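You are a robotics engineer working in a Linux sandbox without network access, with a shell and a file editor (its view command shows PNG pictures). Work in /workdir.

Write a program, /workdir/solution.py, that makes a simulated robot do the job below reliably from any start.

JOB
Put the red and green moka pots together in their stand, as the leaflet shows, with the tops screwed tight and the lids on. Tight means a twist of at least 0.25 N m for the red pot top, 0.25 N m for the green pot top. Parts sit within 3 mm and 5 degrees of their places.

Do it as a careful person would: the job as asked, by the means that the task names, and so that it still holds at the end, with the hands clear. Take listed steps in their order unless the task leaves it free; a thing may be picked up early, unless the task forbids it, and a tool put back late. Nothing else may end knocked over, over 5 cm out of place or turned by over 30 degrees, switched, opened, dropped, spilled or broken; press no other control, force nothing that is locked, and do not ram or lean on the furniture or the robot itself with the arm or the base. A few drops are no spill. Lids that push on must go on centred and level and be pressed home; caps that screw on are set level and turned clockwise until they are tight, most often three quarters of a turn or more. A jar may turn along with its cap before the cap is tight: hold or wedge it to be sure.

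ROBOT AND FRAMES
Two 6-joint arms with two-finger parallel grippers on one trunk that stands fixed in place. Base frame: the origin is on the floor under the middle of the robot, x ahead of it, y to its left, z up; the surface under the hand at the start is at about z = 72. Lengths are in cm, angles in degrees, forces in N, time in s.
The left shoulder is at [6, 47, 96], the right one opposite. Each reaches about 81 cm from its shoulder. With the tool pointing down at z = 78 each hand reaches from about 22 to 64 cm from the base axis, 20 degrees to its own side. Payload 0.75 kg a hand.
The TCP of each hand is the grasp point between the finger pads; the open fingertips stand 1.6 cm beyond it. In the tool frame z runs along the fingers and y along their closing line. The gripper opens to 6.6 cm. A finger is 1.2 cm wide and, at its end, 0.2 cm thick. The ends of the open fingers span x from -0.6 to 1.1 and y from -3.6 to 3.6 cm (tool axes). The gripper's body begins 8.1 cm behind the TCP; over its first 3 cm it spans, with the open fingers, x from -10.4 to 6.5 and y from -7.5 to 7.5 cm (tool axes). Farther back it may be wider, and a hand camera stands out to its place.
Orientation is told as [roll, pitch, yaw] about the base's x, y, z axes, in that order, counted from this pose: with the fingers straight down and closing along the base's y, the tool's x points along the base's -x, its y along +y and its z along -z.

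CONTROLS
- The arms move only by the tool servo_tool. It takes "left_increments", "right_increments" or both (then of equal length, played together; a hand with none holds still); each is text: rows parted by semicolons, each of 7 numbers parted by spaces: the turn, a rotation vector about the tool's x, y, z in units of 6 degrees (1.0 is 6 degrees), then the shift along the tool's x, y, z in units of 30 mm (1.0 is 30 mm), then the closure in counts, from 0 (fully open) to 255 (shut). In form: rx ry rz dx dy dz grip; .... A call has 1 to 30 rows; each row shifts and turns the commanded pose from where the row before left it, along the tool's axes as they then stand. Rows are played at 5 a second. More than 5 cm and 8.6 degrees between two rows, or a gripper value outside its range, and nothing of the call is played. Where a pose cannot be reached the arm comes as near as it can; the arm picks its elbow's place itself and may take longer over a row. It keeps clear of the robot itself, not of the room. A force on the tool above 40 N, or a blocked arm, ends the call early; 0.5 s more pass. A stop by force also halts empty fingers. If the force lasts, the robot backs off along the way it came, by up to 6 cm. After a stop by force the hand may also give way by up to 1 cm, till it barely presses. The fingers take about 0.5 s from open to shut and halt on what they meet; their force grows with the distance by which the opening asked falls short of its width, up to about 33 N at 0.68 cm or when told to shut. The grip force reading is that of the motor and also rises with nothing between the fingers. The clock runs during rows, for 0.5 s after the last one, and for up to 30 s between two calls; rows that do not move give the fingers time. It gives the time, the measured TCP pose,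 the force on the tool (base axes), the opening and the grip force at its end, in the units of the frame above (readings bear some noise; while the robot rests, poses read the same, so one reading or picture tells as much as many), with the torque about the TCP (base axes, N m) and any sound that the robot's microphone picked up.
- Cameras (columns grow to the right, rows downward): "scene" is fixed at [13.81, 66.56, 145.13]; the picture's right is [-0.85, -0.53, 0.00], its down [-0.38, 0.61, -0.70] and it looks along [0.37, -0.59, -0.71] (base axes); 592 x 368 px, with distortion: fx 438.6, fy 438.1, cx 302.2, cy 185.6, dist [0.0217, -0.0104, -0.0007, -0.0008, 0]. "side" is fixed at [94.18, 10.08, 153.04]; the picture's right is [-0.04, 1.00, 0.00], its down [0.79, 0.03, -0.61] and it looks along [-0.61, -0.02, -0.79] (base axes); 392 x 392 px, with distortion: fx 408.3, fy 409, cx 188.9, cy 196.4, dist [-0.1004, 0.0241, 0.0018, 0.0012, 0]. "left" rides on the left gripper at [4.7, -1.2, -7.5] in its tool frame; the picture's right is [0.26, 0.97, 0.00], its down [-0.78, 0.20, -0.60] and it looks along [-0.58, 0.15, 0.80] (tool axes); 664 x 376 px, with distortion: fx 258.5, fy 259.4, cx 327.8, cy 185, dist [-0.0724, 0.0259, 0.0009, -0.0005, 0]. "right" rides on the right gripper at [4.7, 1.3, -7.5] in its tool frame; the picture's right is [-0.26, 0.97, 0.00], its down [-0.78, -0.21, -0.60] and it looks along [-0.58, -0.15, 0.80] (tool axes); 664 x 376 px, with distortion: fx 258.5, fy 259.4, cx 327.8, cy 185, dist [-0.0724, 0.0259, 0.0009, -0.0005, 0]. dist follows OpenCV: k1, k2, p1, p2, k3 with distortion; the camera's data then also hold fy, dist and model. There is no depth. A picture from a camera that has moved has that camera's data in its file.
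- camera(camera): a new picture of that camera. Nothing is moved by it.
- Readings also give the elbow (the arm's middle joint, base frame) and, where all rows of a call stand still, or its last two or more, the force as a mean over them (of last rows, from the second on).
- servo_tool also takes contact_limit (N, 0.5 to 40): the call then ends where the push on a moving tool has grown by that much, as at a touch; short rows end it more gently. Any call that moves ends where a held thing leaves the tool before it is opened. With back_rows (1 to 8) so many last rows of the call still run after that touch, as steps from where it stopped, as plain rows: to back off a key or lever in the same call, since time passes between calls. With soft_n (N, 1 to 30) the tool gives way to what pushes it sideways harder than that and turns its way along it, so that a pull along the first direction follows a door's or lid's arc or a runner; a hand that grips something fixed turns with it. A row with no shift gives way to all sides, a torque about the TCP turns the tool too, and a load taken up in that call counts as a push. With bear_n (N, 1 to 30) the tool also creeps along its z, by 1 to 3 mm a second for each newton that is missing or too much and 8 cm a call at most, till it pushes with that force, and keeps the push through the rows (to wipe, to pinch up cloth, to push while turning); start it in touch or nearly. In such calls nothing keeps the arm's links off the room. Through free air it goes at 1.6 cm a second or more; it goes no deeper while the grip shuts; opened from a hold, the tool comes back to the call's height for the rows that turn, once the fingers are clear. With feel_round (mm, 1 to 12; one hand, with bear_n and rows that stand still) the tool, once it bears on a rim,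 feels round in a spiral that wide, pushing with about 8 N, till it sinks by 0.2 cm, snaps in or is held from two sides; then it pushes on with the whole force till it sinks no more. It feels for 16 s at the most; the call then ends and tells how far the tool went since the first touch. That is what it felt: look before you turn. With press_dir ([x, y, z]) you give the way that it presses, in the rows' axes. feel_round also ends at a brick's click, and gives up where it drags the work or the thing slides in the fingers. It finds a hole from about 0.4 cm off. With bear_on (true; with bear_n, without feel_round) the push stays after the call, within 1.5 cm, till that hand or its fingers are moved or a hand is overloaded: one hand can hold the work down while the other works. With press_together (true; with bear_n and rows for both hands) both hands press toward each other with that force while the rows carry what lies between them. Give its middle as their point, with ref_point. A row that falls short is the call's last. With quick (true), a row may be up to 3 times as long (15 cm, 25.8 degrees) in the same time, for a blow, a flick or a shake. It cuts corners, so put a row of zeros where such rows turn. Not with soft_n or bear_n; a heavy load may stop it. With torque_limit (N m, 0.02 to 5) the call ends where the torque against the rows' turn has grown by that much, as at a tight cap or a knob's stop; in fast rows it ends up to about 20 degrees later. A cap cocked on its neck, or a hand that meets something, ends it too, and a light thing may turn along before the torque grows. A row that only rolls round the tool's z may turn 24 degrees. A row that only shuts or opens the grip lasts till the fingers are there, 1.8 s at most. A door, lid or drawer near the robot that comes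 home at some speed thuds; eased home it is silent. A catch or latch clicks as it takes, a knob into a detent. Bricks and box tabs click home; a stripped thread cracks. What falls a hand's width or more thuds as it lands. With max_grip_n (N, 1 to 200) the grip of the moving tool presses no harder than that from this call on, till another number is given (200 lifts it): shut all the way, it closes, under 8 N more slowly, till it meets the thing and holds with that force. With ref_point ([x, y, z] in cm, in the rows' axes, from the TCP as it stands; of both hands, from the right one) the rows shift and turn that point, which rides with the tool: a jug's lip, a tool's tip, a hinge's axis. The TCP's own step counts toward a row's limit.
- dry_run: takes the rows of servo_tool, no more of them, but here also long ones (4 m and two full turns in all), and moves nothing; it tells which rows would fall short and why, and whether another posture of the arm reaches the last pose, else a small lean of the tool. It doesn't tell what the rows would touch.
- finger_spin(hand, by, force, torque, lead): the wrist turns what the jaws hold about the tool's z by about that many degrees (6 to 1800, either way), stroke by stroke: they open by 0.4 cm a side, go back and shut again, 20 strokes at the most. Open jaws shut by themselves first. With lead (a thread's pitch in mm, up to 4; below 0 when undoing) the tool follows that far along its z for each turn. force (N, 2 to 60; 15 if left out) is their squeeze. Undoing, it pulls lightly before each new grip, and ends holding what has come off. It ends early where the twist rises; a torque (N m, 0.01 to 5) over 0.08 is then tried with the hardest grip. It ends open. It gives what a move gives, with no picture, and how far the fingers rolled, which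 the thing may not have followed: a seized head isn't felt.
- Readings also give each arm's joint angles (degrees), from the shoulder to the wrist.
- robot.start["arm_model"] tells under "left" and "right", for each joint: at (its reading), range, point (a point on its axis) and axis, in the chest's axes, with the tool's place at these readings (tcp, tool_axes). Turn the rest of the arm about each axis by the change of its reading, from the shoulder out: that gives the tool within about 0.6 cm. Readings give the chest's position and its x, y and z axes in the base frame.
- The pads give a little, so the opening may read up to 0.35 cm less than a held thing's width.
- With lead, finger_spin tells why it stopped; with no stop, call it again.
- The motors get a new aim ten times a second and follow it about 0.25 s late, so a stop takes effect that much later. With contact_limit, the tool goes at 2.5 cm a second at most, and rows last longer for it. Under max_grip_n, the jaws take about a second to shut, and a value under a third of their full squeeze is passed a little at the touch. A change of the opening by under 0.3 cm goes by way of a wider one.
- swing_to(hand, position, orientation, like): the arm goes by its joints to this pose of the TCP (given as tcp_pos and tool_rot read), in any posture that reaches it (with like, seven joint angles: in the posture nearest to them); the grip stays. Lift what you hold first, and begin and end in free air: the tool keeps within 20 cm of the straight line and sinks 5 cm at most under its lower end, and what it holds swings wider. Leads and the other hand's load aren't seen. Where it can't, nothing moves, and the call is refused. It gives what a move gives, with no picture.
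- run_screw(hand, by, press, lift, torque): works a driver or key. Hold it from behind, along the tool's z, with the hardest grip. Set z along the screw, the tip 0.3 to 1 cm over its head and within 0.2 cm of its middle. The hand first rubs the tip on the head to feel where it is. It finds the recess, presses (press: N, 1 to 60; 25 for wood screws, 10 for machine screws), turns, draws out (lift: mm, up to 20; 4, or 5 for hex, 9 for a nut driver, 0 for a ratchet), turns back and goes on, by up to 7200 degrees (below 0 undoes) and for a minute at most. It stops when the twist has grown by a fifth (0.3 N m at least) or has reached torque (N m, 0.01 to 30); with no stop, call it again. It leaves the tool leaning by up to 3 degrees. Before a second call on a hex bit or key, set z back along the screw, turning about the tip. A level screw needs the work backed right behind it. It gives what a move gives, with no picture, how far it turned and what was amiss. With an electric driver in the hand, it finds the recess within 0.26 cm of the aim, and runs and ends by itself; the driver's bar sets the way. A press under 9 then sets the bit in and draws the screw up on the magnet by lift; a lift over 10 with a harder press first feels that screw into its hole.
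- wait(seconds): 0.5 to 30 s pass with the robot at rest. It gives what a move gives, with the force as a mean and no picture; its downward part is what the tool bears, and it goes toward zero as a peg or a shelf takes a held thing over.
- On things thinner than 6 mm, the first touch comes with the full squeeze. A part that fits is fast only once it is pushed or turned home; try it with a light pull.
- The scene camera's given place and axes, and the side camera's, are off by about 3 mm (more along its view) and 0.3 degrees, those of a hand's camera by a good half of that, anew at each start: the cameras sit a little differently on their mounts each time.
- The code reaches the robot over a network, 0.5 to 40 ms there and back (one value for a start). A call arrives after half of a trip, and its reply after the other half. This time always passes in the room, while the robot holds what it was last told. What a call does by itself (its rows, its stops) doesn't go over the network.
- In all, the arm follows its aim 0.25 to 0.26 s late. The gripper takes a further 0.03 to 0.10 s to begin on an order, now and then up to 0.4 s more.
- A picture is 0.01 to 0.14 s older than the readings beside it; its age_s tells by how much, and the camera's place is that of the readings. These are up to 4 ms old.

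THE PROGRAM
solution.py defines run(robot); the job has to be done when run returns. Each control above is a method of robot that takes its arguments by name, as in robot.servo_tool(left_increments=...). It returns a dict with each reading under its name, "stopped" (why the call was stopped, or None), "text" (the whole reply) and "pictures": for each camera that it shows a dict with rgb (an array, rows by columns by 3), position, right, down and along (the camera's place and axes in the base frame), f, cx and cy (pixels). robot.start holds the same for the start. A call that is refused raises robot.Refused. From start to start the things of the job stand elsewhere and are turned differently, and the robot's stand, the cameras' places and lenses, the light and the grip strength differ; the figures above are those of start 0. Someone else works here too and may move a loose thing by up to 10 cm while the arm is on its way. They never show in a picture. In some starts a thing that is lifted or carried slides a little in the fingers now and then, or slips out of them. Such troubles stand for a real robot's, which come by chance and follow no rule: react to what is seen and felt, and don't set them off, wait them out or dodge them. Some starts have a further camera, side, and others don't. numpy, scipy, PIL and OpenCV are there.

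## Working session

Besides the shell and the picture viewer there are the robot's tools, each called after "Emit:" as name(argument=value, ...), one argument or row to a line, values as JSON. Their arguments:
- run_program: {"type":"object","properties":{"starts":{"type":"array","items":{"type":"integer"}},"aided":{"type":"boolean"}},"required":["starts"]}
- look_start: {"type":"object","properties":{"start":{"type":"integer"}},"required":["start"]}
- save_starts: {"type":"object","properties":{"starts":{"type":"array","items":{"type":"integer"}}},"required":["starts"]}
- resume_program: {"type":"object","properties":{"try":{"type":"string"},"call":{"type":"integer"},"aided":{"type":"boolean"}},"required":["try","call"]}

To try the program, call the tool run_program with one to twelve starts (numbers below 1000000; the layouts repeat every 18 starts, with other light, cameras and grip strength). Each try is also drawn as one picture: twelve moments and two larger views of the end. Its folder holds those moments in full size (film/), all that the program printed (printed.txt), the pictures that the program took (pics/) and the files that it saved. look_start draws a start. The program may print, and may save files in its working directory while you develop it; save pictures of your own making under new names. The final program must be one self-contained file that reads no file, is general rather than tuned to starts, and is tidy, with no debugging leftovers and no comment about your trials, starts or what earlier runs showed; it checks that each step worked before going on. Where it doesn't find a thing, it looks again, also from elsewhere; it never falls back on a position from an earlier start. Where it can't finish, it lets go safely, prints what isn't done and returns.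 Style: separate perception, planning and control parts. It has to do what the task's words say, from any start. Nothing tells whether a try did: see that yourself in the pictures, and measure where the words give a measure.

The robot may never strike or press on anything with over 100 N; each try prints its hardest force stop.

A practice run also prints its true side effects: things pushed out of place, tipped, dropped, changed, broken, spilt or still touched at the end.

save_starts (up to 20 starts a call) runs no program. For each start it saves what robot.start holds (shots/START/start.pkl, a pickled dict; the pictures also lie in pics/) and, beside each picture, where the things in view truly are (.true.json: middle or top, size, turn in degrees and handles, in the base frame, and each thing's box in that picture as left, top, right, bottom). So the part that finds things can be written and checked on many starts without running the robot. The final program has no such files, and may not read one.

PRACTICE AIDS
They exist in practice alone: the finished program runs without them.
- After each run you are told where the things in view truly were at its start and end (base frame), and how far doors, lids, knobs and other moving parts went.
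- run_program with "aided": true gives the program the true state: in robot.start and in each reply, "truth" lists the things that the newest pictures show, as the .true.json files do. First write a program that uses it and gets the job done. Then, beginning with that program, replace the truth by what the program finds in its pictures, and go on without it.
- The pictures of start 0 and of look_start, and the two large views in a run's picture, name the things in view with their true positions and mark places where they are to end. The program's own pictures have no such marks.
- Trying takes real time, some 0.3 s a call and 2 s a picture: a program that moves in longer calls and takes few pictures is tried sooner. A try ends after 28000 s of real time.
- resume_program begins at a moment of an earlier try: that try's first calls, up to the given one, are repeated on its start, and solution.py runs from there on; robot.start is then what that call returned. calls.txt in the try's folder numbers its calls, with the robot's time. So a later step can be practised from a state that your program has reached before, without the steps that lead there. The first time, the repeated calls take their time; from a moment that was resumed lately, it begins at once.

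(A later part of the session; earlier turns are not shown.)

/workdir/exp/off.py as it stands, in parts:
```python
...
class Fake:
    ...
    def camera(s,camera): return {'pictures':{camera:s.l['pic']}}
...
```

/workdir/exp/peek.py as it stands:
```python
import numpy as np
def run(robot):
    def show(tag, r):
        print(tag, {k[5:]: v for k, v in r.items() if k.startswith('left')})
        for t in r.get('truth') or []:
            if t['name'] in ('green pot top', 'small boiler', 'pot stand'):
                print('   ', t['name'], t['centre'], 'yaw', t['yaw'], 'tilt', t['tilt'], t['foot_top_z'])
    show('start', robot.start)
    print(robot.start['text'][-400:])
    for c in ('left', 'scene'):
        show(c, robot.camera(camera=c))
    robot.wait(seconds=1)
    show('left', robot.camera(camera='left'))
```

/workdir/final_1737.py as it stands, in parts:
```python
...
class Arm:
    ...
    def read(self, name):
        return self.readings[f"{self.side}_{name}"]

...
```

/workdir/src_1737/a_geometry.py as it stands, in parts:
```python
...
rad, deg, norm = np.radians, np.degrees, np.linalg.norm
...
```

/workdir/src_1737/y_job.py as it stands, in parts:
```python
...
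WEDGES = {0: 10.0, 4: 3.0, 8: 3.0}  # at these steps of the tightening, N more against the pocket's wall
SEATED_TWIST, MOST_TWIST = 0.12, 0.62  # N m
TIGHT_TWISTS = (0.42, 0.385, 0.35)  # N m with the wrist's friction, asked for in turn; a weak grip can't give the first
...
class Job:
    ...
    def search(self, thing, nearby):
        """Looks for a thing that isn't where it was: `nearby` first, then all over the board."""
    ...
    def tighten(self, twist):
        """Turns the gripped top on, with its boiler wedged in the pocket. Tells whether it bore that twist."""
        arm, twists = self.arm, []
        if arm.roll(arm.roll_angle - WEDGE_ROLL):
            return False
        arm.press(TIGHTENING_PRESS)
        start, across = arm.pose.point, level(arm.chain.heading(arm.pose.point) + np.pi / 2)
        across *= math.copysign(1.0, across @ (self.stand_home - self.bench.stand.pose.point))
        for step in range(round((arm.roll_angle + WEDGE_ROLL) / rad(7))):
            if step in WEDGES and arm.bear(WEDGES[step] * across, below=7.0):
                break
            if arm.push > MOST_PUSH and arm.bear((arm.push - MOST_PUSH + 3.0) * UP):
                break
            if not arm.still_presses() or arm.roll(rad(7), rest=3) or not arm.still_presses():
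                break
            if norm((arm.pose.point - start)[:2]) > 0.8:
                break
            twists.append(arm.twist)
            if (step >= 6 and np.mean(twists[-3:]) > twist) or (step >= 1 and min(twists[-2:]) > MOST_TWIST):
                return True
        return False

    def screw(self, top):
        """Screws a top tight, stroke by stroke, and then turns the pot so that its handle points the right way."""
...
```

Emit:
resume_program(
  try="044_start202",
  call=883,
  aided=true,
)

```text
start 202: the program ran to its end; ended at 899 s after 4 calls; force stops 0; side effects: none; picture: runs/045_start202/film.png
truly, at the start (base frame, cm): pot stand middle [40.5, 12.0, 74.4], turned -90.0 degrees; large boiler middle [26.4, 24.0, 76.3], turned 20.0 degrees; large filled funnel middle [51.5, 7.0, 75.9], turned -90.0 degrees; large gasket middle [29.8, 8.5, 73.6], turned -139.0 degrees; large filter plate middle [51.5, 26.0, 74.5], turned -90.0 degrees; red pot lid middle [26.9, 34.2, 74.7], turned 154.0 degrees; small boiler middle [54.6, -8.4, 75.9], turned 177.0 degrees; small filled funnel middle [51.5, 17.0, 75.5], turned -90.0 degrees; small gasket middle [29.0, 16.5, 73.6], turned -90.0 degrees; small filter plate middle [51.5, -2.0, 74.5], turned -90.0 degrees; green pot lid middle [26.0, -9.7, 74.7], turned 115.0 degrees; red pot top middle [40.4, 30.0, 76.9], turned -13.0 degrees; green pot top middle [37.8, -5.5, 76.4], turned -9.0 degrees; walnut divider middle [32.7, -27.5, 73.0], turned -90.0 degrees; moka parts board middle [40.0, 12.0, 73.4], turned -90.0 degrees; walnut divider middle [50.0, -27.5, 73.0], turned -90.0 degrees
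truly, at the end (base frame, cm): pot stand middle [40.2, 11.7, 74.4], turned -92.0 degrees; large boiler middle [40.4, 17.6, 77.8], turned -178.0 degrees; large filled funnel middle [40.4, 17.7, 78.3], turned 62.0 degrees; large gasket middle [40.4, 17.7, 81.0], turned 6.0 degrees; large filter plate middle [40.4, 17.7, 81.8], turned 42.0 degrees; red pot lid middle [26.9, 34.2, 74.7], turned 154.0 degrees; small boiler middle [37.6, 1.5, 78.7], turned 122.0 degrees; small filled funnel middle [37.2, 1.2, 78.5], turned 52.0 degrees; small gasket middle [35.9, -0.4, 77.7], turned 40.0 degrees; small filter plate middle [35.4, -0.9, 77.3], turned -1.0 degrees; green pot lid middle [26.0, -9.7, 74.7], turned 115.0 degrees; red pot top middle [40.4, 19.2, 83.3], turned -93.0 degrees; green pot top middle [36.0, -2.2, 76.1], turned 152.0 degrees; moka parts board middle [40.0, 12.0, 73.4], turned -90.0 degrees; moka leaflet middle [70.5, 13.6, 85.3], turned -94.0 degrees; walnut divider middle [32.7, -27.5, 73.0], turned -90.0 degrees
start {'tcp_pos': [39.31, 4.42, 84.12], 'tool_rot': [3.3, -2.4, -98.1], 'contact_force': [1.7, -3.7, 0.5], 'mean force': [2.45, -2.68, 1.12], 'moment': [0.04, -0.01, -0.03], 'grip_width': 1.58, 'finger_force': 0.1, 'joint angles': [52.2, 41.9, 0.0, 68.1, -0.6, 66.0, -45.7], 'elbow': [20.86, 27.97, 114.37], "joints allow a turn about the tool's z of": [130.0, -220.0]}
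    pot stand [40.2, 11.7, 74.4] yaw -92.0 tilt 0 [73.2, 75.6]
    small boiler [37.6, 1.5, 78.7] yaw 122.0 tilt 114 [74.4, 83.1]
    green pot top [36.0, -2.2, 76.1] yaw 152.0 tilt 114 [70.7, 81.6]
: [0.2, -0.1, -0.3]
right_mean force: [0.04, 0.24, -0.3]
right_moment: [-0.03, 0.02, -0.02]
right_grip_width: 2.7
right_finger_force: 0.1
right_joint angles: [-1.3, -22.3, 0.0, 123.5, 1.6, 79.0, 1.0]
right_elbow: [0.11, -46.85, 126.14]
left joints allow a turn about the tool's z of: [130.0, -220.0]
chest position: [0.01, -0.01, 95.99]
chest axes: [[1.0, 0.0, 0.0], [0.0, 1.0, 0.0], [0.0, 0.0, 1.0]]
left {}
    pot stand [40.2, 11.7, 74.4] yaw -92.0 tilt 0 [73.2, 75.6]
    small boiler [37.6, 1.5, 78.7] yaw 122.0 tilt 114 [74.4, 83.1]
    green pot top [36.0, -2.2, 76.1] yaw 152.0 tilt 114 [70.7, 81.6]
scene {}
    pot stand [40.2, 11.7, 74.4] yaw -92.0 tilt 0 [73.2, 75.6]
    small boiler [37.6, 1.5, 78.7] yaw 122.0 tilt 114 [74.4, 83.1]
    green pot top [36.0, -2.2, 76.1] yaw 152.0 tilt 114 [70.7, 81.6]
left {}
    pot stand [40.2, 11.7, 74.4] yaw -92.0 tilt 0 [73.2, 75.6]
    small boiler [37.6, 1.5, 78.7] yaw 122.0 tilt 114 [74.4, 83.1]
    green pot top [36.0, -2.2, 76.1] yaw 152.0 tilt 114 [70.7, 81.6]
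```

```bash
cd /workdir && cp solution.py exp/peek.py && cp final_1737.py solution.py && ls runs | tail -2 && ls runs/045*/pics | tail
```

```text
044_start209
045_start202
941_left.json
941_left.png
942_scene.json
942_scene.png
944_left.json
944_left.png
```

```bash
cd /workdir && cat > exp/tg.py <<'E'
import re,glob,numpy as np
num=lambda s:np.array([float(x) for x in re.findall(r'-?\d+\.?\d*(?:e-?\d+)?',s)])
S=[]
for f in sorted(glob.glob('runs/0[34]*/log.txt')):
    if int(f[5:8])<36: continue
    cur=None
    for l in open(f):
        m=re.search(r'p \[(.*?)\] F \[(.*?)\] M \[(.*?)\] w (\S+) (\S+)',l)
        if l.startswith('  press 20'):
            cur=dict(f=f[5:17],p0=num(m[1]),w0=float(m[4]),g=float(m[5]),st=[]);S.append(cur)
        elif cur and l.startswith('  roll 7') and 'rest' in l:
            cur['st'].append((np.linalg.norm((num(m[1])-cur['p0'])[:2]),num(m[1])[2]-cur['p0'][2],num(m[2])[2],num(m[3])[2],float(m[4])-cur['w0']))
        elif cur and (l.startswith('  grip') or l.startswith('  roll')): cur=None
S=[s for s in S if s['st']]
print(len(S),np.bincount([len(s['st']) for s in S]))
print('min dw pct',np.percentile([min(x[4] for x in s['st']) for s in S],[0,1,5,25,50]))
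print('max drift pct',np.percentile([max(x[0] for x in s['st']) for s in S],[50,75,90,95,99,100]))
for s in S:
    a=np.array(s['st'])
    if len(a)>=11 or a[:,4].min()<-0.12 or a[:,0].max()>0.7:
        print(s['f'],'w',s['w0'],'g',s['g'])
        for n,i in(('d',0),('M',3),('dw',4)): print('    ',n,' '.join('%5.2f'%x for x in a[:,i]))
E
python3 exp/tg.py | head -150
```

```text
128 [ 0  0  0  1  0  1  2 67  7 12  0  4  5 29]
min dw pct [-0.35   -0.2746 -0.22   -0.08   -0.035 ]
max drift pct [0.44804658 0.52552158 0.6358639  0.69948878 0.80888124 0.86884981]
037_start140 w 5.88 g 27.3
     d  0.12  0.35  0.44  0.43  0.43  0.52  0.55
     M  0.31  0.19  0.34  0.40  0.38  0.44  0.51
     dw  0.00 -0.07 -0.10 -0.09 -0.09 -0.19 -0.28
037_start142 w 5.0 g 31.7
     d  0.33  0.36  0.36  0.42  0.48  0.49  0.50  0.47  0.50  0.54  0.53  0.50  0.54
     M  0.13  0.27  0.43  0.38  0.35  0.26  0.24  0.29  0.25  0.20  0.21  0.21  0.19
     dw  0.01  0.01  0.01  0.01  0.01  0.01  0.01  0.01  0.00  0.00  0.00  0.00  0.00
037_start143 w 5.04 g 25.0
     d  0.16  0.19  0.21  0.22  0.30  0.33  0.31  0.33  0.38  0.36  0.38
     M  0.34  0.39  0.47  0.43  0.33  0.41  0.39  0.40  0.34  0.47  0.48
     dw  0.00  0.00  0.00  0.00  0.00 -0.02 -0.02  0.03  0.03  0.03  0.03
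037_start144 w 5.0 g 25.3
     d  0.18  0.24  0.30  0.34  0.40  0.44  0.52  0.53  0.60  0.69  0.74  0.74  0.76
     M  0.21  0.23  0.31  0.29  0.35  0.30  0.28  0.41  0.34  0.30  0.42  0.42  0.38
     dw  0.00  0.00  0.00  0.05  0.06  0.06  0.06  0.06  0.06  0.06  0.06  0.06  0.06
037_start144 w 5.0 g 25.4
     d  0.22  0.24  0.28  0.36  0.41  0.42  0.49  0.52  0.61  0.62  0.72  0.68  0.69
     M  0.45  0.38  0.31  0.29  0.47  0.41  0.27  0.31  0.32  0.31  0.26  0.37  0.38
     dw  0.00  0.00  0.00  0.00  0.03  0.03  0.03  0.03  0.05  0.05  0.05  0.05  0.02
037_start145 w 5.89 g 32.8
     d  0.12  0.27  0.29  0.27  0.29  0.30  0.29
     M  0.27  0.37  0.41  0.45  0.47  0.62  0.58
     dw -0.02 -0.13 -0.12 -0.12 -0.12 -0.12 -0.12
037_start145 w 4.99 g 31.8
     d  0.10  0.13  0.20  0.24  0.30  0.31  0.33  0.37  0.47  0.48  0.53  0.57  0.65
     M  0.31  0.31  0.36  0.27  0.42  0.43  0.40  0.39  0.37  0.34  0.33  0.50  0.46
     dw  0.00  0.00  0.00  0.00  0.00  0.00  0.00  0.00  0.00  0.00  0.00  0.00  0.00
037_start146 w 4.98 g 32.0
     d  0.15  0.17  0.23  0.30  0.33  0.33  0.38  0.44  0.49  0.54  0.61  0.63  0.67
     M  0.23  0.29  0.31  0.23  0.45  0.35  0.29  0.29  0.40  0.29  0.28  0.36  0.41
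     dw  0.00  0.00  0.03  0.03  0.01  0.01  0.01  0.01  0.01  0.01  0.01  0.01  0.01
037_start147 w 5.77 g 29.1
     d  0.25  0.25  0.28  0.35  0.47  0.45  0.43  0.45  0.50  0.49  0.47  0.50  0.52
     M  0.06  0.17  0.17  0.32  0.39  0.38  0.38  0.25  0.20  0.37  0.26  0.12  0.24
     dw  0.00  0.00  0.00  0.00  0.00 -0.02 -0.02 -0.02 -0.02 -0.01  0.03  0.03  0.03
037_start147 w 5.0 g 30.7
     d  0.15  0.21  0.28  0.33  0.36  0.35  0.37  0.39  0.41  0.39  0.44  0.46  0.42
     M  0.27  0.15  0.28  0.31  0.36  0.34  0.41  0.33  0.44  0.37  0.36  0.41  0.46
     dw  0.00  0.00  0.00  0.00  0.00  0.00  0.00  0.00  0.03  0.03  0.02  0.02  0.02
037_start147 w 5.03 g 31.7
     d  0.20  0.30  0.38  0.42  0.48  0.51  0.54  0.53  0.58  0.65  0.65  0.66  0.72
     M  0.12  0.23  0.37  0.43  0.34  0.36  0.34  0.43  0.27  0.14  0.20  0.14  0.07
     dw -0.03 -0.04 -0.04 -0.03 -0.03 -0.03 -0.03  0.01  0.01  0.00  0.00  0.00  0.00
037_start148 w 5.77 g 20.9
     d  0.20  0.24  0.30  0.43  0.42  0.40  0.42
     M  0.18  0.37  0.40  0.35  0.37  0.38  0.53
     dw -0.01 -0.01  0.00 -0.04 -0.10 -0.14 -0.14
037_start149 w 5.76 g 24.5
     d  0.23  0.25  0.33  0.39  0.48  0.48  0.50  0.39  0.39
     M  0.16  0.24  0.37  0.29  0.40  0.35  0.30  0.44  0.56
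     dw  0.00  0.00  0.00  0.00  0.01 -0.01 -0.12 -0.11 -0.14
037_start149 w 5.01 g 25.5
     d  0.21  0.22  0.24  0.30  0.42  0.45  0.38  0.40  0.35  0.34  0.36
     M  0.15  0.24  0.37  0.41  0.23  0.25  0.34  0.36  0.39  0.46 -0.01
     dw  0.00  0.00  0.01  0.02  0.02 -0.02 -0.04 -0.04 -0.04 -0.05 -0.10
037_start150 w 5.1 g 33.0
     d  0.24  0.26  0.29  0.34  0.47  0.57  0.64  0.58  0.53  0.56  0.48
     M  0.13  0.17  0.26  0.31  0.39  0.31  0.34  0.44  0.36  0.46  0.45
     dw -0.02 -0.02 -0.02  0.01  0.04  0.06 -0.02 -0.04 -0.04 -0.04 -0.04
038_start151 w 4.95 g 28.3
     d  0.18  0.23  0.28  0.27  0.33  0.36  0.36  0.40  0.50  0.53  0.49  0.58  0.59
     M  0.38  0.33  0.44  0.39  0.39  0.34  0.42  0.24  0.31  0.37  0.42  0.34  0.51
     dw  0.06  0.06  0.05  0.05  0.05  0.05  0.05  0.06  0.06  0.06  0.06  0.06  0.05
038_start152 w 5.03 g 30.6
     d  0.17  0.19  0.25  0.24  0.28  0.31  0.30  0.29  0.32  0.32  0.30  0.28
     M  0.04  0.21  0.24  0.25  0.27  0.40  0.31  0.30  0.18  0.22  0.28  0.28
     dw  0.00  0.00  0.00  0.00 -0.03 -0.03 -0.03 -0.03 -0.03 -0.03 -0.03 -0.03
038_start152 w 5.01 g 32.3
     d  0.15  0.15  0.16  0.17  0.19  0.22  0.24  0.25  0.33  0.39  0.43  0.45  0.49
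     M  0.36  0.50  0.42  0.42  0.07  0.08  0.09  0.08  0.10  0.06  0.04  0.08  0.09
     dw  0.00  0.00  0.00  0.00  0.00  0.00  0.00  0.00 -0.01 -0.01  0.01  0.01  0.01
038_start152 w 5.04 g 32.3
     d  0.10  0.11  0.14  0.16  0.22  0.28  0.33  0.36  0.46  0.49  0.53  0.62  0.64
     M -0.08 -0.05 -0.01 -0.05 -0.08  0.00  0.02  0.02  0.28  0.22  0.23  0.19  0.17
     dw  0.00  0.00  0.00  0.00  0.00  0.00  0.00  0.00  0.01  0.01  0.01  0.01  0.01
038_start154 w 5.08 g 32.5
     d  0.18  0.22  0.26  0.34  0.43  0.44  0.42  0.41  0.45  0.41  0.42  0.44  0.40
     M  0.02  0.16  0.24  0.28  0.25  0.31  0.24  0.24  0.34  0.34  0.24  0.20  0.38
     dw  0.00  0.00  0.00 -0.06 -0.08 -0.10 -0.10 -0.10 -0.10 -0.10 -0.10 -0.10 -0.10
038_start155 w 5.05 g 32.1
     d  0.29  0.31  0.37  0.40  0.43  0.47  0.40  0.38  0.39  0.40  0.36  0.31  0.33
     M  0.12  0.10  0.23  0.31  0.33  0.35  0.41  0.45  0.31  0.41  0.38  0.30  0.24
     dw  0.00 -0.03 -0.05 -0.05 -0.05 -0.05 -0.05 -0.05 -0.05 -0.05 -0.05 -0.05 -0.05
038_start157 w 5.0 g 31.5
     d  0.30  0.38  0.40  0.41  0.54  0.46  0.43  0.41  0.41  0.35  0.30  0.23  0.20
     M  0.19  0.27  0.31  0.28  0.27  0.28  0.31  0.28  0.26  0.39  0.24  0.24  0.32
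     dw  0.00  0.00  0.00  0.00 -0.04 -0.05 -0.07 -0.07 -0.07 -0.07 -0.07 -0.07 -0.07
038_start158 w 5.05 g 32.6
     d  0.09  0.28  0.33  0.38  0.51  0.49  0.45  0.47  0.44
     M  0.11  0.10  0.20  0.25  0.29  0.26  0.36  0.52  0.56
     dw  0.02 -0.05 -0.07 -0.07 -0.07 -0.16 -0.17 -0.19 -0.20
038_start159 w 5.05 g 31.0
     d  0.07  0.11  0.16  0.20  0.25  0.28  0.31  0.34  0.39  0.43  0.46  0.52  0.56
     M  0.19  0.32  0.29  0.17  0.15  0.21  0.15  0.15  0.20  0.21  0.16  0.19  0.21
     dw  0.00  0.00  0.00 -0.02 -0.02 -0.02 -0.02 -0.02 -0.02 -0.02 -0.02 -0.02 -0.03
038_start159 w 5.08 g 32.4
     d  0.24  0.40  0.51  0.49  0.47  0.44  0.41  0.36  0.36  0.38  0.27  0.24
     M  0.03  0.22  0.41  0.48  0.37  0.29  0.44  0.27  0.31  0.33  0.41  0.36
     dw -0.05  0.01 -0.09 -0.10 -0.10 -0.10 -0.10 -0.10 -0.10 -0.10 -0.10 -0.10
038_start160 w 5.86 g 32.3
     d  0.17  0.30  0.30  0.32  0.41  0.40  0.39
     M  0.12  0.29  0.33  0.48  0.49  0.50  0.34
     dw -0.05 -0.08 -0.08 -0.08 -0.08 -0.18 -0.25
040_start162 w 5.03 g 27.6
     d  0.19  0.21  0.24  0.22  0.28  0.37  0.41  0.42  0.49  0.60  0.60  0.61  0.65
     M  0.22  0.33  0.32  0.34  0.26  0.29  0.36  0.36  0.34  0.36  0.33  0.41  0.30
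     dw  0.00  0.00  0.00  0.00  0.00  0.00  0.00  0.00  0.00  0.00  0.00  0.00  0.00
040_start162 w 5.0 g 27.6
     d  0.22  0.25  0.28  0.31  0.35  0.38  0.44  0.43  0.47  0.54  0.57  0.56
     M  0.25  0.32  0.28  0.41  0.43  0.38  0.31  0.42  0.34  0.30  0.46  0.51
     dw  0.00  0.00  0.00  0.00  0.04  0.04  0.04  0.04  0.04  0.04  0.04  0.04
040_start163 w 5.01 g 32.9
     d  0.09  0.11  0.13  0.17  0.23  0.21  0.24  0.28  0.33  0.33  0.37  0.43  0.44
     M  0.27  0.32  0.36  0.32  0.37  0.40  0.36  0.32  0.39  0.37  0.37  0.35  0.51
     dw  0.00  0.00  0.00  0.00  0.00  0.00  0.00  0.00  0.00  0.00  0.00  0.00  0.00
040_start164 w 4.98 g 32.8
     d  0.09  0.11  0.16  0.24  0.31  0.33  0.36  0.43  0.49  0.51  0.57  0.62  0.63
     M  0.23  0.29  0.35  0.19  0.47  0.35  0.36  0.33  0.43  0.39  0.31  0.37  0.50
     dw  0.00  0.00  0.00  0.02  0.01  0.02  0.02  0.02  0.02  0.02  0.02  0.02  0.02
040_start166 w 5.82 g 23.8
     d  0.26  0.37  0.38  0.41  0.50  0.49  0.47
     M  0.20  0.29  0.51  0.54  0.34  0.48  0.52
     dw -0.04 -0.04 -0.04 -0.03 -0.09 -0.17 -0.21
040_start167 w 5.76 g 30.6
     d  0.18  0.27  0.31  0.34  0.41  0.51  0.46  0.45  0.43
     M  0.18  0.22  0.31  0.40  0.47  0.29  0.44  0.42  0.61
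     dw -0.01  0.01  0.01  0.01  0.01 -0.02 -0.10 -0.14 -0.14
040_start167 w 4.97 g 32.2
     d  0.19  0.24  0.29  0.32  0.36  0.38  0.40  0.38  0.43  0.47  0.47  0.49  0.48
     M  0.22  0.29  0.32  0.38  0.30  0.23  0.41  0.32  0.26  0.23  0.31  0.20  0.20
     dw  0.01  0.01  0.01  0.05  0.05  0.05  0.06  0.06  0.06  0.06  0.06  0.06  0.06
040_start168 w 4.98 g 32.9
     d  0.18  0.22  0.27  0.27  0.37  0.33  0.30  0.32  0.30  0.27  0.23  0.28  0.28
     M  0.13  0.20  0.25  0.37  0.37  0.41  0.37  0.32  0.45  0.38  0.29  0.37  0.31
     dw  0.00  0.00  0.03  0.03  0.03  0.03  0.03  0.03  0.03  0.03  0.03  0.03  0.03
040_start168 w 5.12 g 32.7
     d  0.23  0.38  0.54  0.67  0.69  0.74  0.70  0.61  0.53
     M  0.20  0.39  0.28  0.38  0.36  0.20  0.49  0.36  0.56
     dw  0.00  0.02 -0.02 -0.06 -0.06 -0.22 -0.26 -0.26 -0.25
040_start169 w 5.03 g 29.4
     d  0.22  0.25  0.30  0.33  0.40  0.45  0.45  0.49  0.59  0.65  0.69  0.76  0.82
     M  0.23  0.31  0.31  0.20  0.24  0.28  0.34  0.32  0.28  0.33  0.39  0.31  0.42
     dw  0.00  0.00  0.01  0.02  0.02  0.02  0.02  0.02  0.02  0.02  0.02  0.02  0.01
040_start169 w 5.02 g 32.0
     d  0.11  0.11  0.14  0.12  0.17  0.22  0.25  0.26  0.33  0.40  0.41  0.42  0.53
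     M  0.50  0.40  0.29  0.41  0.34  0.26  0.43  0.36  0.36  0.37  0.35  0.35  0.27
```

```bash
cd /workdir && cat > solution.py <<'E'
import numpy as np
def run(robot):
    def show(tag, r):
        print(tag, [r.get('left_' + k) for k in ('tcp_pos', 'tool_rot', 'contact_force', 'moment', 'grip_width', 'finger_force')], r.get('stopped'), r.get('time_s'))
        for t in robot.camera(camera='left').get('truth') or []:
            if t['name'] in ('green pot top', 'small boiler'):
                print('   ', t['name'], t['centre'], 'yaw', t['yaw'], 'tilt', t['tilt'])
    show('start', robot.start)
    for i in range(5):
        show(i, robot.servo_tool(left_increments='0 0 1.16667 0 0 0 255' + '; 0 0 0 0 0 0 255' * 3))
E
```

```text
(no output)
```

Emit:
resume_program(
  try="044_start202",
  call=875,
  aided=true,
)

```text
start 202: the program ran to its end; ended at 895 s after 11 calls; force stops 0; side effects: none; picture: runs/046_start202/film.png
truly, at the start (base frame, cm): pot stand middle [40.5, 12.0, 74.4], turned -90.0 degrees; large boiler middle [26.4, 24.0, 76.3], turned 20.0 degrees; large filled funnel middle [51.5, 7.0, 75.9], turned -90.0 degrees; large gasket middle [29.8, 8.5, 73.6], turned -139.0 degrees; large filter plate middle [51.5, 26.0, 74.5], turned -90.0 degrees; red pot lid middle [26.9, 34.2, 74.7], turned 154.0 degrees; small boiler middle [54.6, -8.4, 75.9], turned 177.0 degrees; small filled funnel middle [51.5, 17.0, 75.5], turned -90.0 degrees; small gasket middle [29.0, 16.5, 73.6], turned -90.0 degrees; small filter plate middle [51.5, -2.0, 74.5], turned -90.0 degrees; green pot lid middle [26.0, -9.7, 74.7], turned 115.0 degrees; red pot top middle [40.4, 30.0, 76.9], turned -13.0 degrees; green pot top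 middle [37.8, -5.5, 76.4], turned -9.0 degrees; walnut divider middle [32.7, -27.5, 73.0], turned -90.0 degrees; moka parts board middle [40.0, 12.0, 73.4], turned -90.0 degrees; walnut divider middle [50.0, -27.5, 73.0], turned -90.0 degrees
truly, at the end (base frame, cm): pot stand middle [40.2, 11.7, 74.4], turned -92.0 degrees; large boiler middle [40.4, 17.6, 77.8], turned -178.0 degrees; large filled funnel middle [40.4, 17.7, 78.3], turned 62.0 degrees; large gasket middle [40.4, 17.7, 81.0], turned 6.0 degrees; large filter plate middle [40.4, 17.7, 81.8], turned 42.0 degrees; red pot lid middle [26.9, 34.2, 74.7], turned 154.0 degrees; small boiler middle [39.9, 5.0, 77.9], turned 173.0 degrees; small filled funnel middle [39.9, 4.9, 78.5], turned -137.0 degrees; small gasket middle [39.8, 4.2, 80.6], turned -132.0 degrees; small filter plate middle [39.7, 4.0, 81.4], turned -113.0 degrees; green pot lid middle [26.0, -9.7, 74.7], turned 115.0 degrees; red pot top middle [40.4, 19.2, 83.3], turned -93.0 degrees; green pot top middle [40.1, 2.2, 81.9], turned 104.0 degrees; moka parts board middle [40.0, 12.0, 73.4], turned -90.0 degrees; moka leaflet middle [70.5, 13.6, 85.3], turned -94.0 degrees; walnut divider middle [32.7, -27.5, 73.0], turned -90.0 degrees
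start [[39.76, 6.02, 82.56], [2.3, -0.8, -61.3], [0.7, 21.1, 20.1], [0.58, -0.84, 0.31], 4.85, 18.9] None 886.8
    small boiler [40.3, 5.9, 77.4] yaw 179.0 tilt 1
    green pot top [40.9, 4.3, 82.0] yaw 113.0 tilt 1
0 [[39.8, 6.03, 82.65], [2.4, -0.5, -68.6], [3.0, 21.1, 21.1], [0.6, -0.84, 0.32], 4.76, 21.3] None 888.2
    small boiler [40.3, 5.8, 77.5] yaw 178.0 tilt 3
    green pot top [40.9, 4.1, 82.0] yaw 111.0 tilt 3
1 [[39.84, 6.0, 82.73], [2.5, -0.5, -75.3], [9.1, 14.8, 24.8], [0.74, -0.59, 0.29], 4.63, 22.8] None 890.1
    small boiler [40.2, 5.6, 77.5] yaw 176.0 tilt 4
    green pot top [40.8, 3.8, 82.0] yaw 108.0 tilt 4
2 [[39.86, 5.96, 82.82], [2.5, -0.2, -82.2], [0.9, 21.5, 20.3], [0.6, -0.76, 0.4], 4.58, 21.7] None 891.5
    small boiler [40.2, 5.5, 77.6] yaw 174.0 tilt 6
    green pot top [40.7, 3.5, 82.0] yaw 105.0 tilt 6
3 [[40.04, 5.77, 83.0], [2.9, -0.5, -89.6], [7.5, 15.4, 23.1], [0.34, -0.71, 0.26], 4.26, 17.9] None 893.3
    small boiler [40.2, 5.3, 77.7] yaw 172.0 tilt 9
    green pot top [40.5, 3.0, 82.0] yaw 103.0 tilt 9
4 [[39.9, 5.26, 83.38], [3.2, -1.1, -97.8], [11.4, 7.2, 26.7], [0.25, -0.49, 0.05], 3.57, 22.9] None 894.7
    small boiler [39.9, 5.0, 77.9] yaw 173.0 tilt 17
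    green pot top [40.1, 2.2, 81.9] yaw 104.0 tilt 17
```

```bash
cd /workdir && cp solution.py exp/peek2.py && cp final_1737.py solution.py
```

```text
(no output)
```

```bash
cd /workdir && python3 - <<'E'
p='src/y_job.py';s=open(p).read()
def sub(a,b):
    global s
    assert s.count(a)==1,a
    s=s.replace(a,b)
sub("SEATED_TWIST, MOST_TWIST =","MOST_CLOSING = 0.25  # cm; the fingers close in as a wedged pot tips out from between them\nSEATED_TWIST, MOST_TWIST =")
sub("        arm, twists = self.arm, []\n","        arm, twists, opening = self.arm, [], self.arm.opening\n")
sub("""> MOST_TWIST):
                return True
""","""> MOST_TWIST):
                return True
            if opening - arm.opening > MOST_CLOSING:
                break
""")
open(p,'w').write(s)
E
./build.sh final && cp solution.py final_1903.py && diff final_1737.py solution.py; awk 'length>120' solution.py | wc -l; python3 -c "import solution"
python3 - <<'E'
import re,glob,numpy as np
D=[]
for f in sorted(glob.glob('/workdir/runs/04[03]*/log.txt')):
    w=None
    for l in open(f):
        m=re.search(r' w (\S+) (\S+)',l)
        if l.startswith('  roll') and 'torque' in l or l.startswith('  grip'): w=float(m[1])
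        if l.startswith('  press 20'): D.append(float(m[1])-w)
print('opening change before the first step',np.percentile(D,[0,5,25,50,75,100]))
E
```

```text
1889a1890
> MOST_CLOSING = 0.25  # cm; the fingers close in as a wedged pot tips out from between them
2285c2286
<         arm, twists = self.arm, []
---
>         arm, twists, opening = self.arm, [], self.arm.opening
2302a2304,2305
>             if opening - arm.opening > MOST_CLOSING:
>                 break
0
opening change before the first step [-0.1  -0.07 -0.01  0.    0.    0.03]
```

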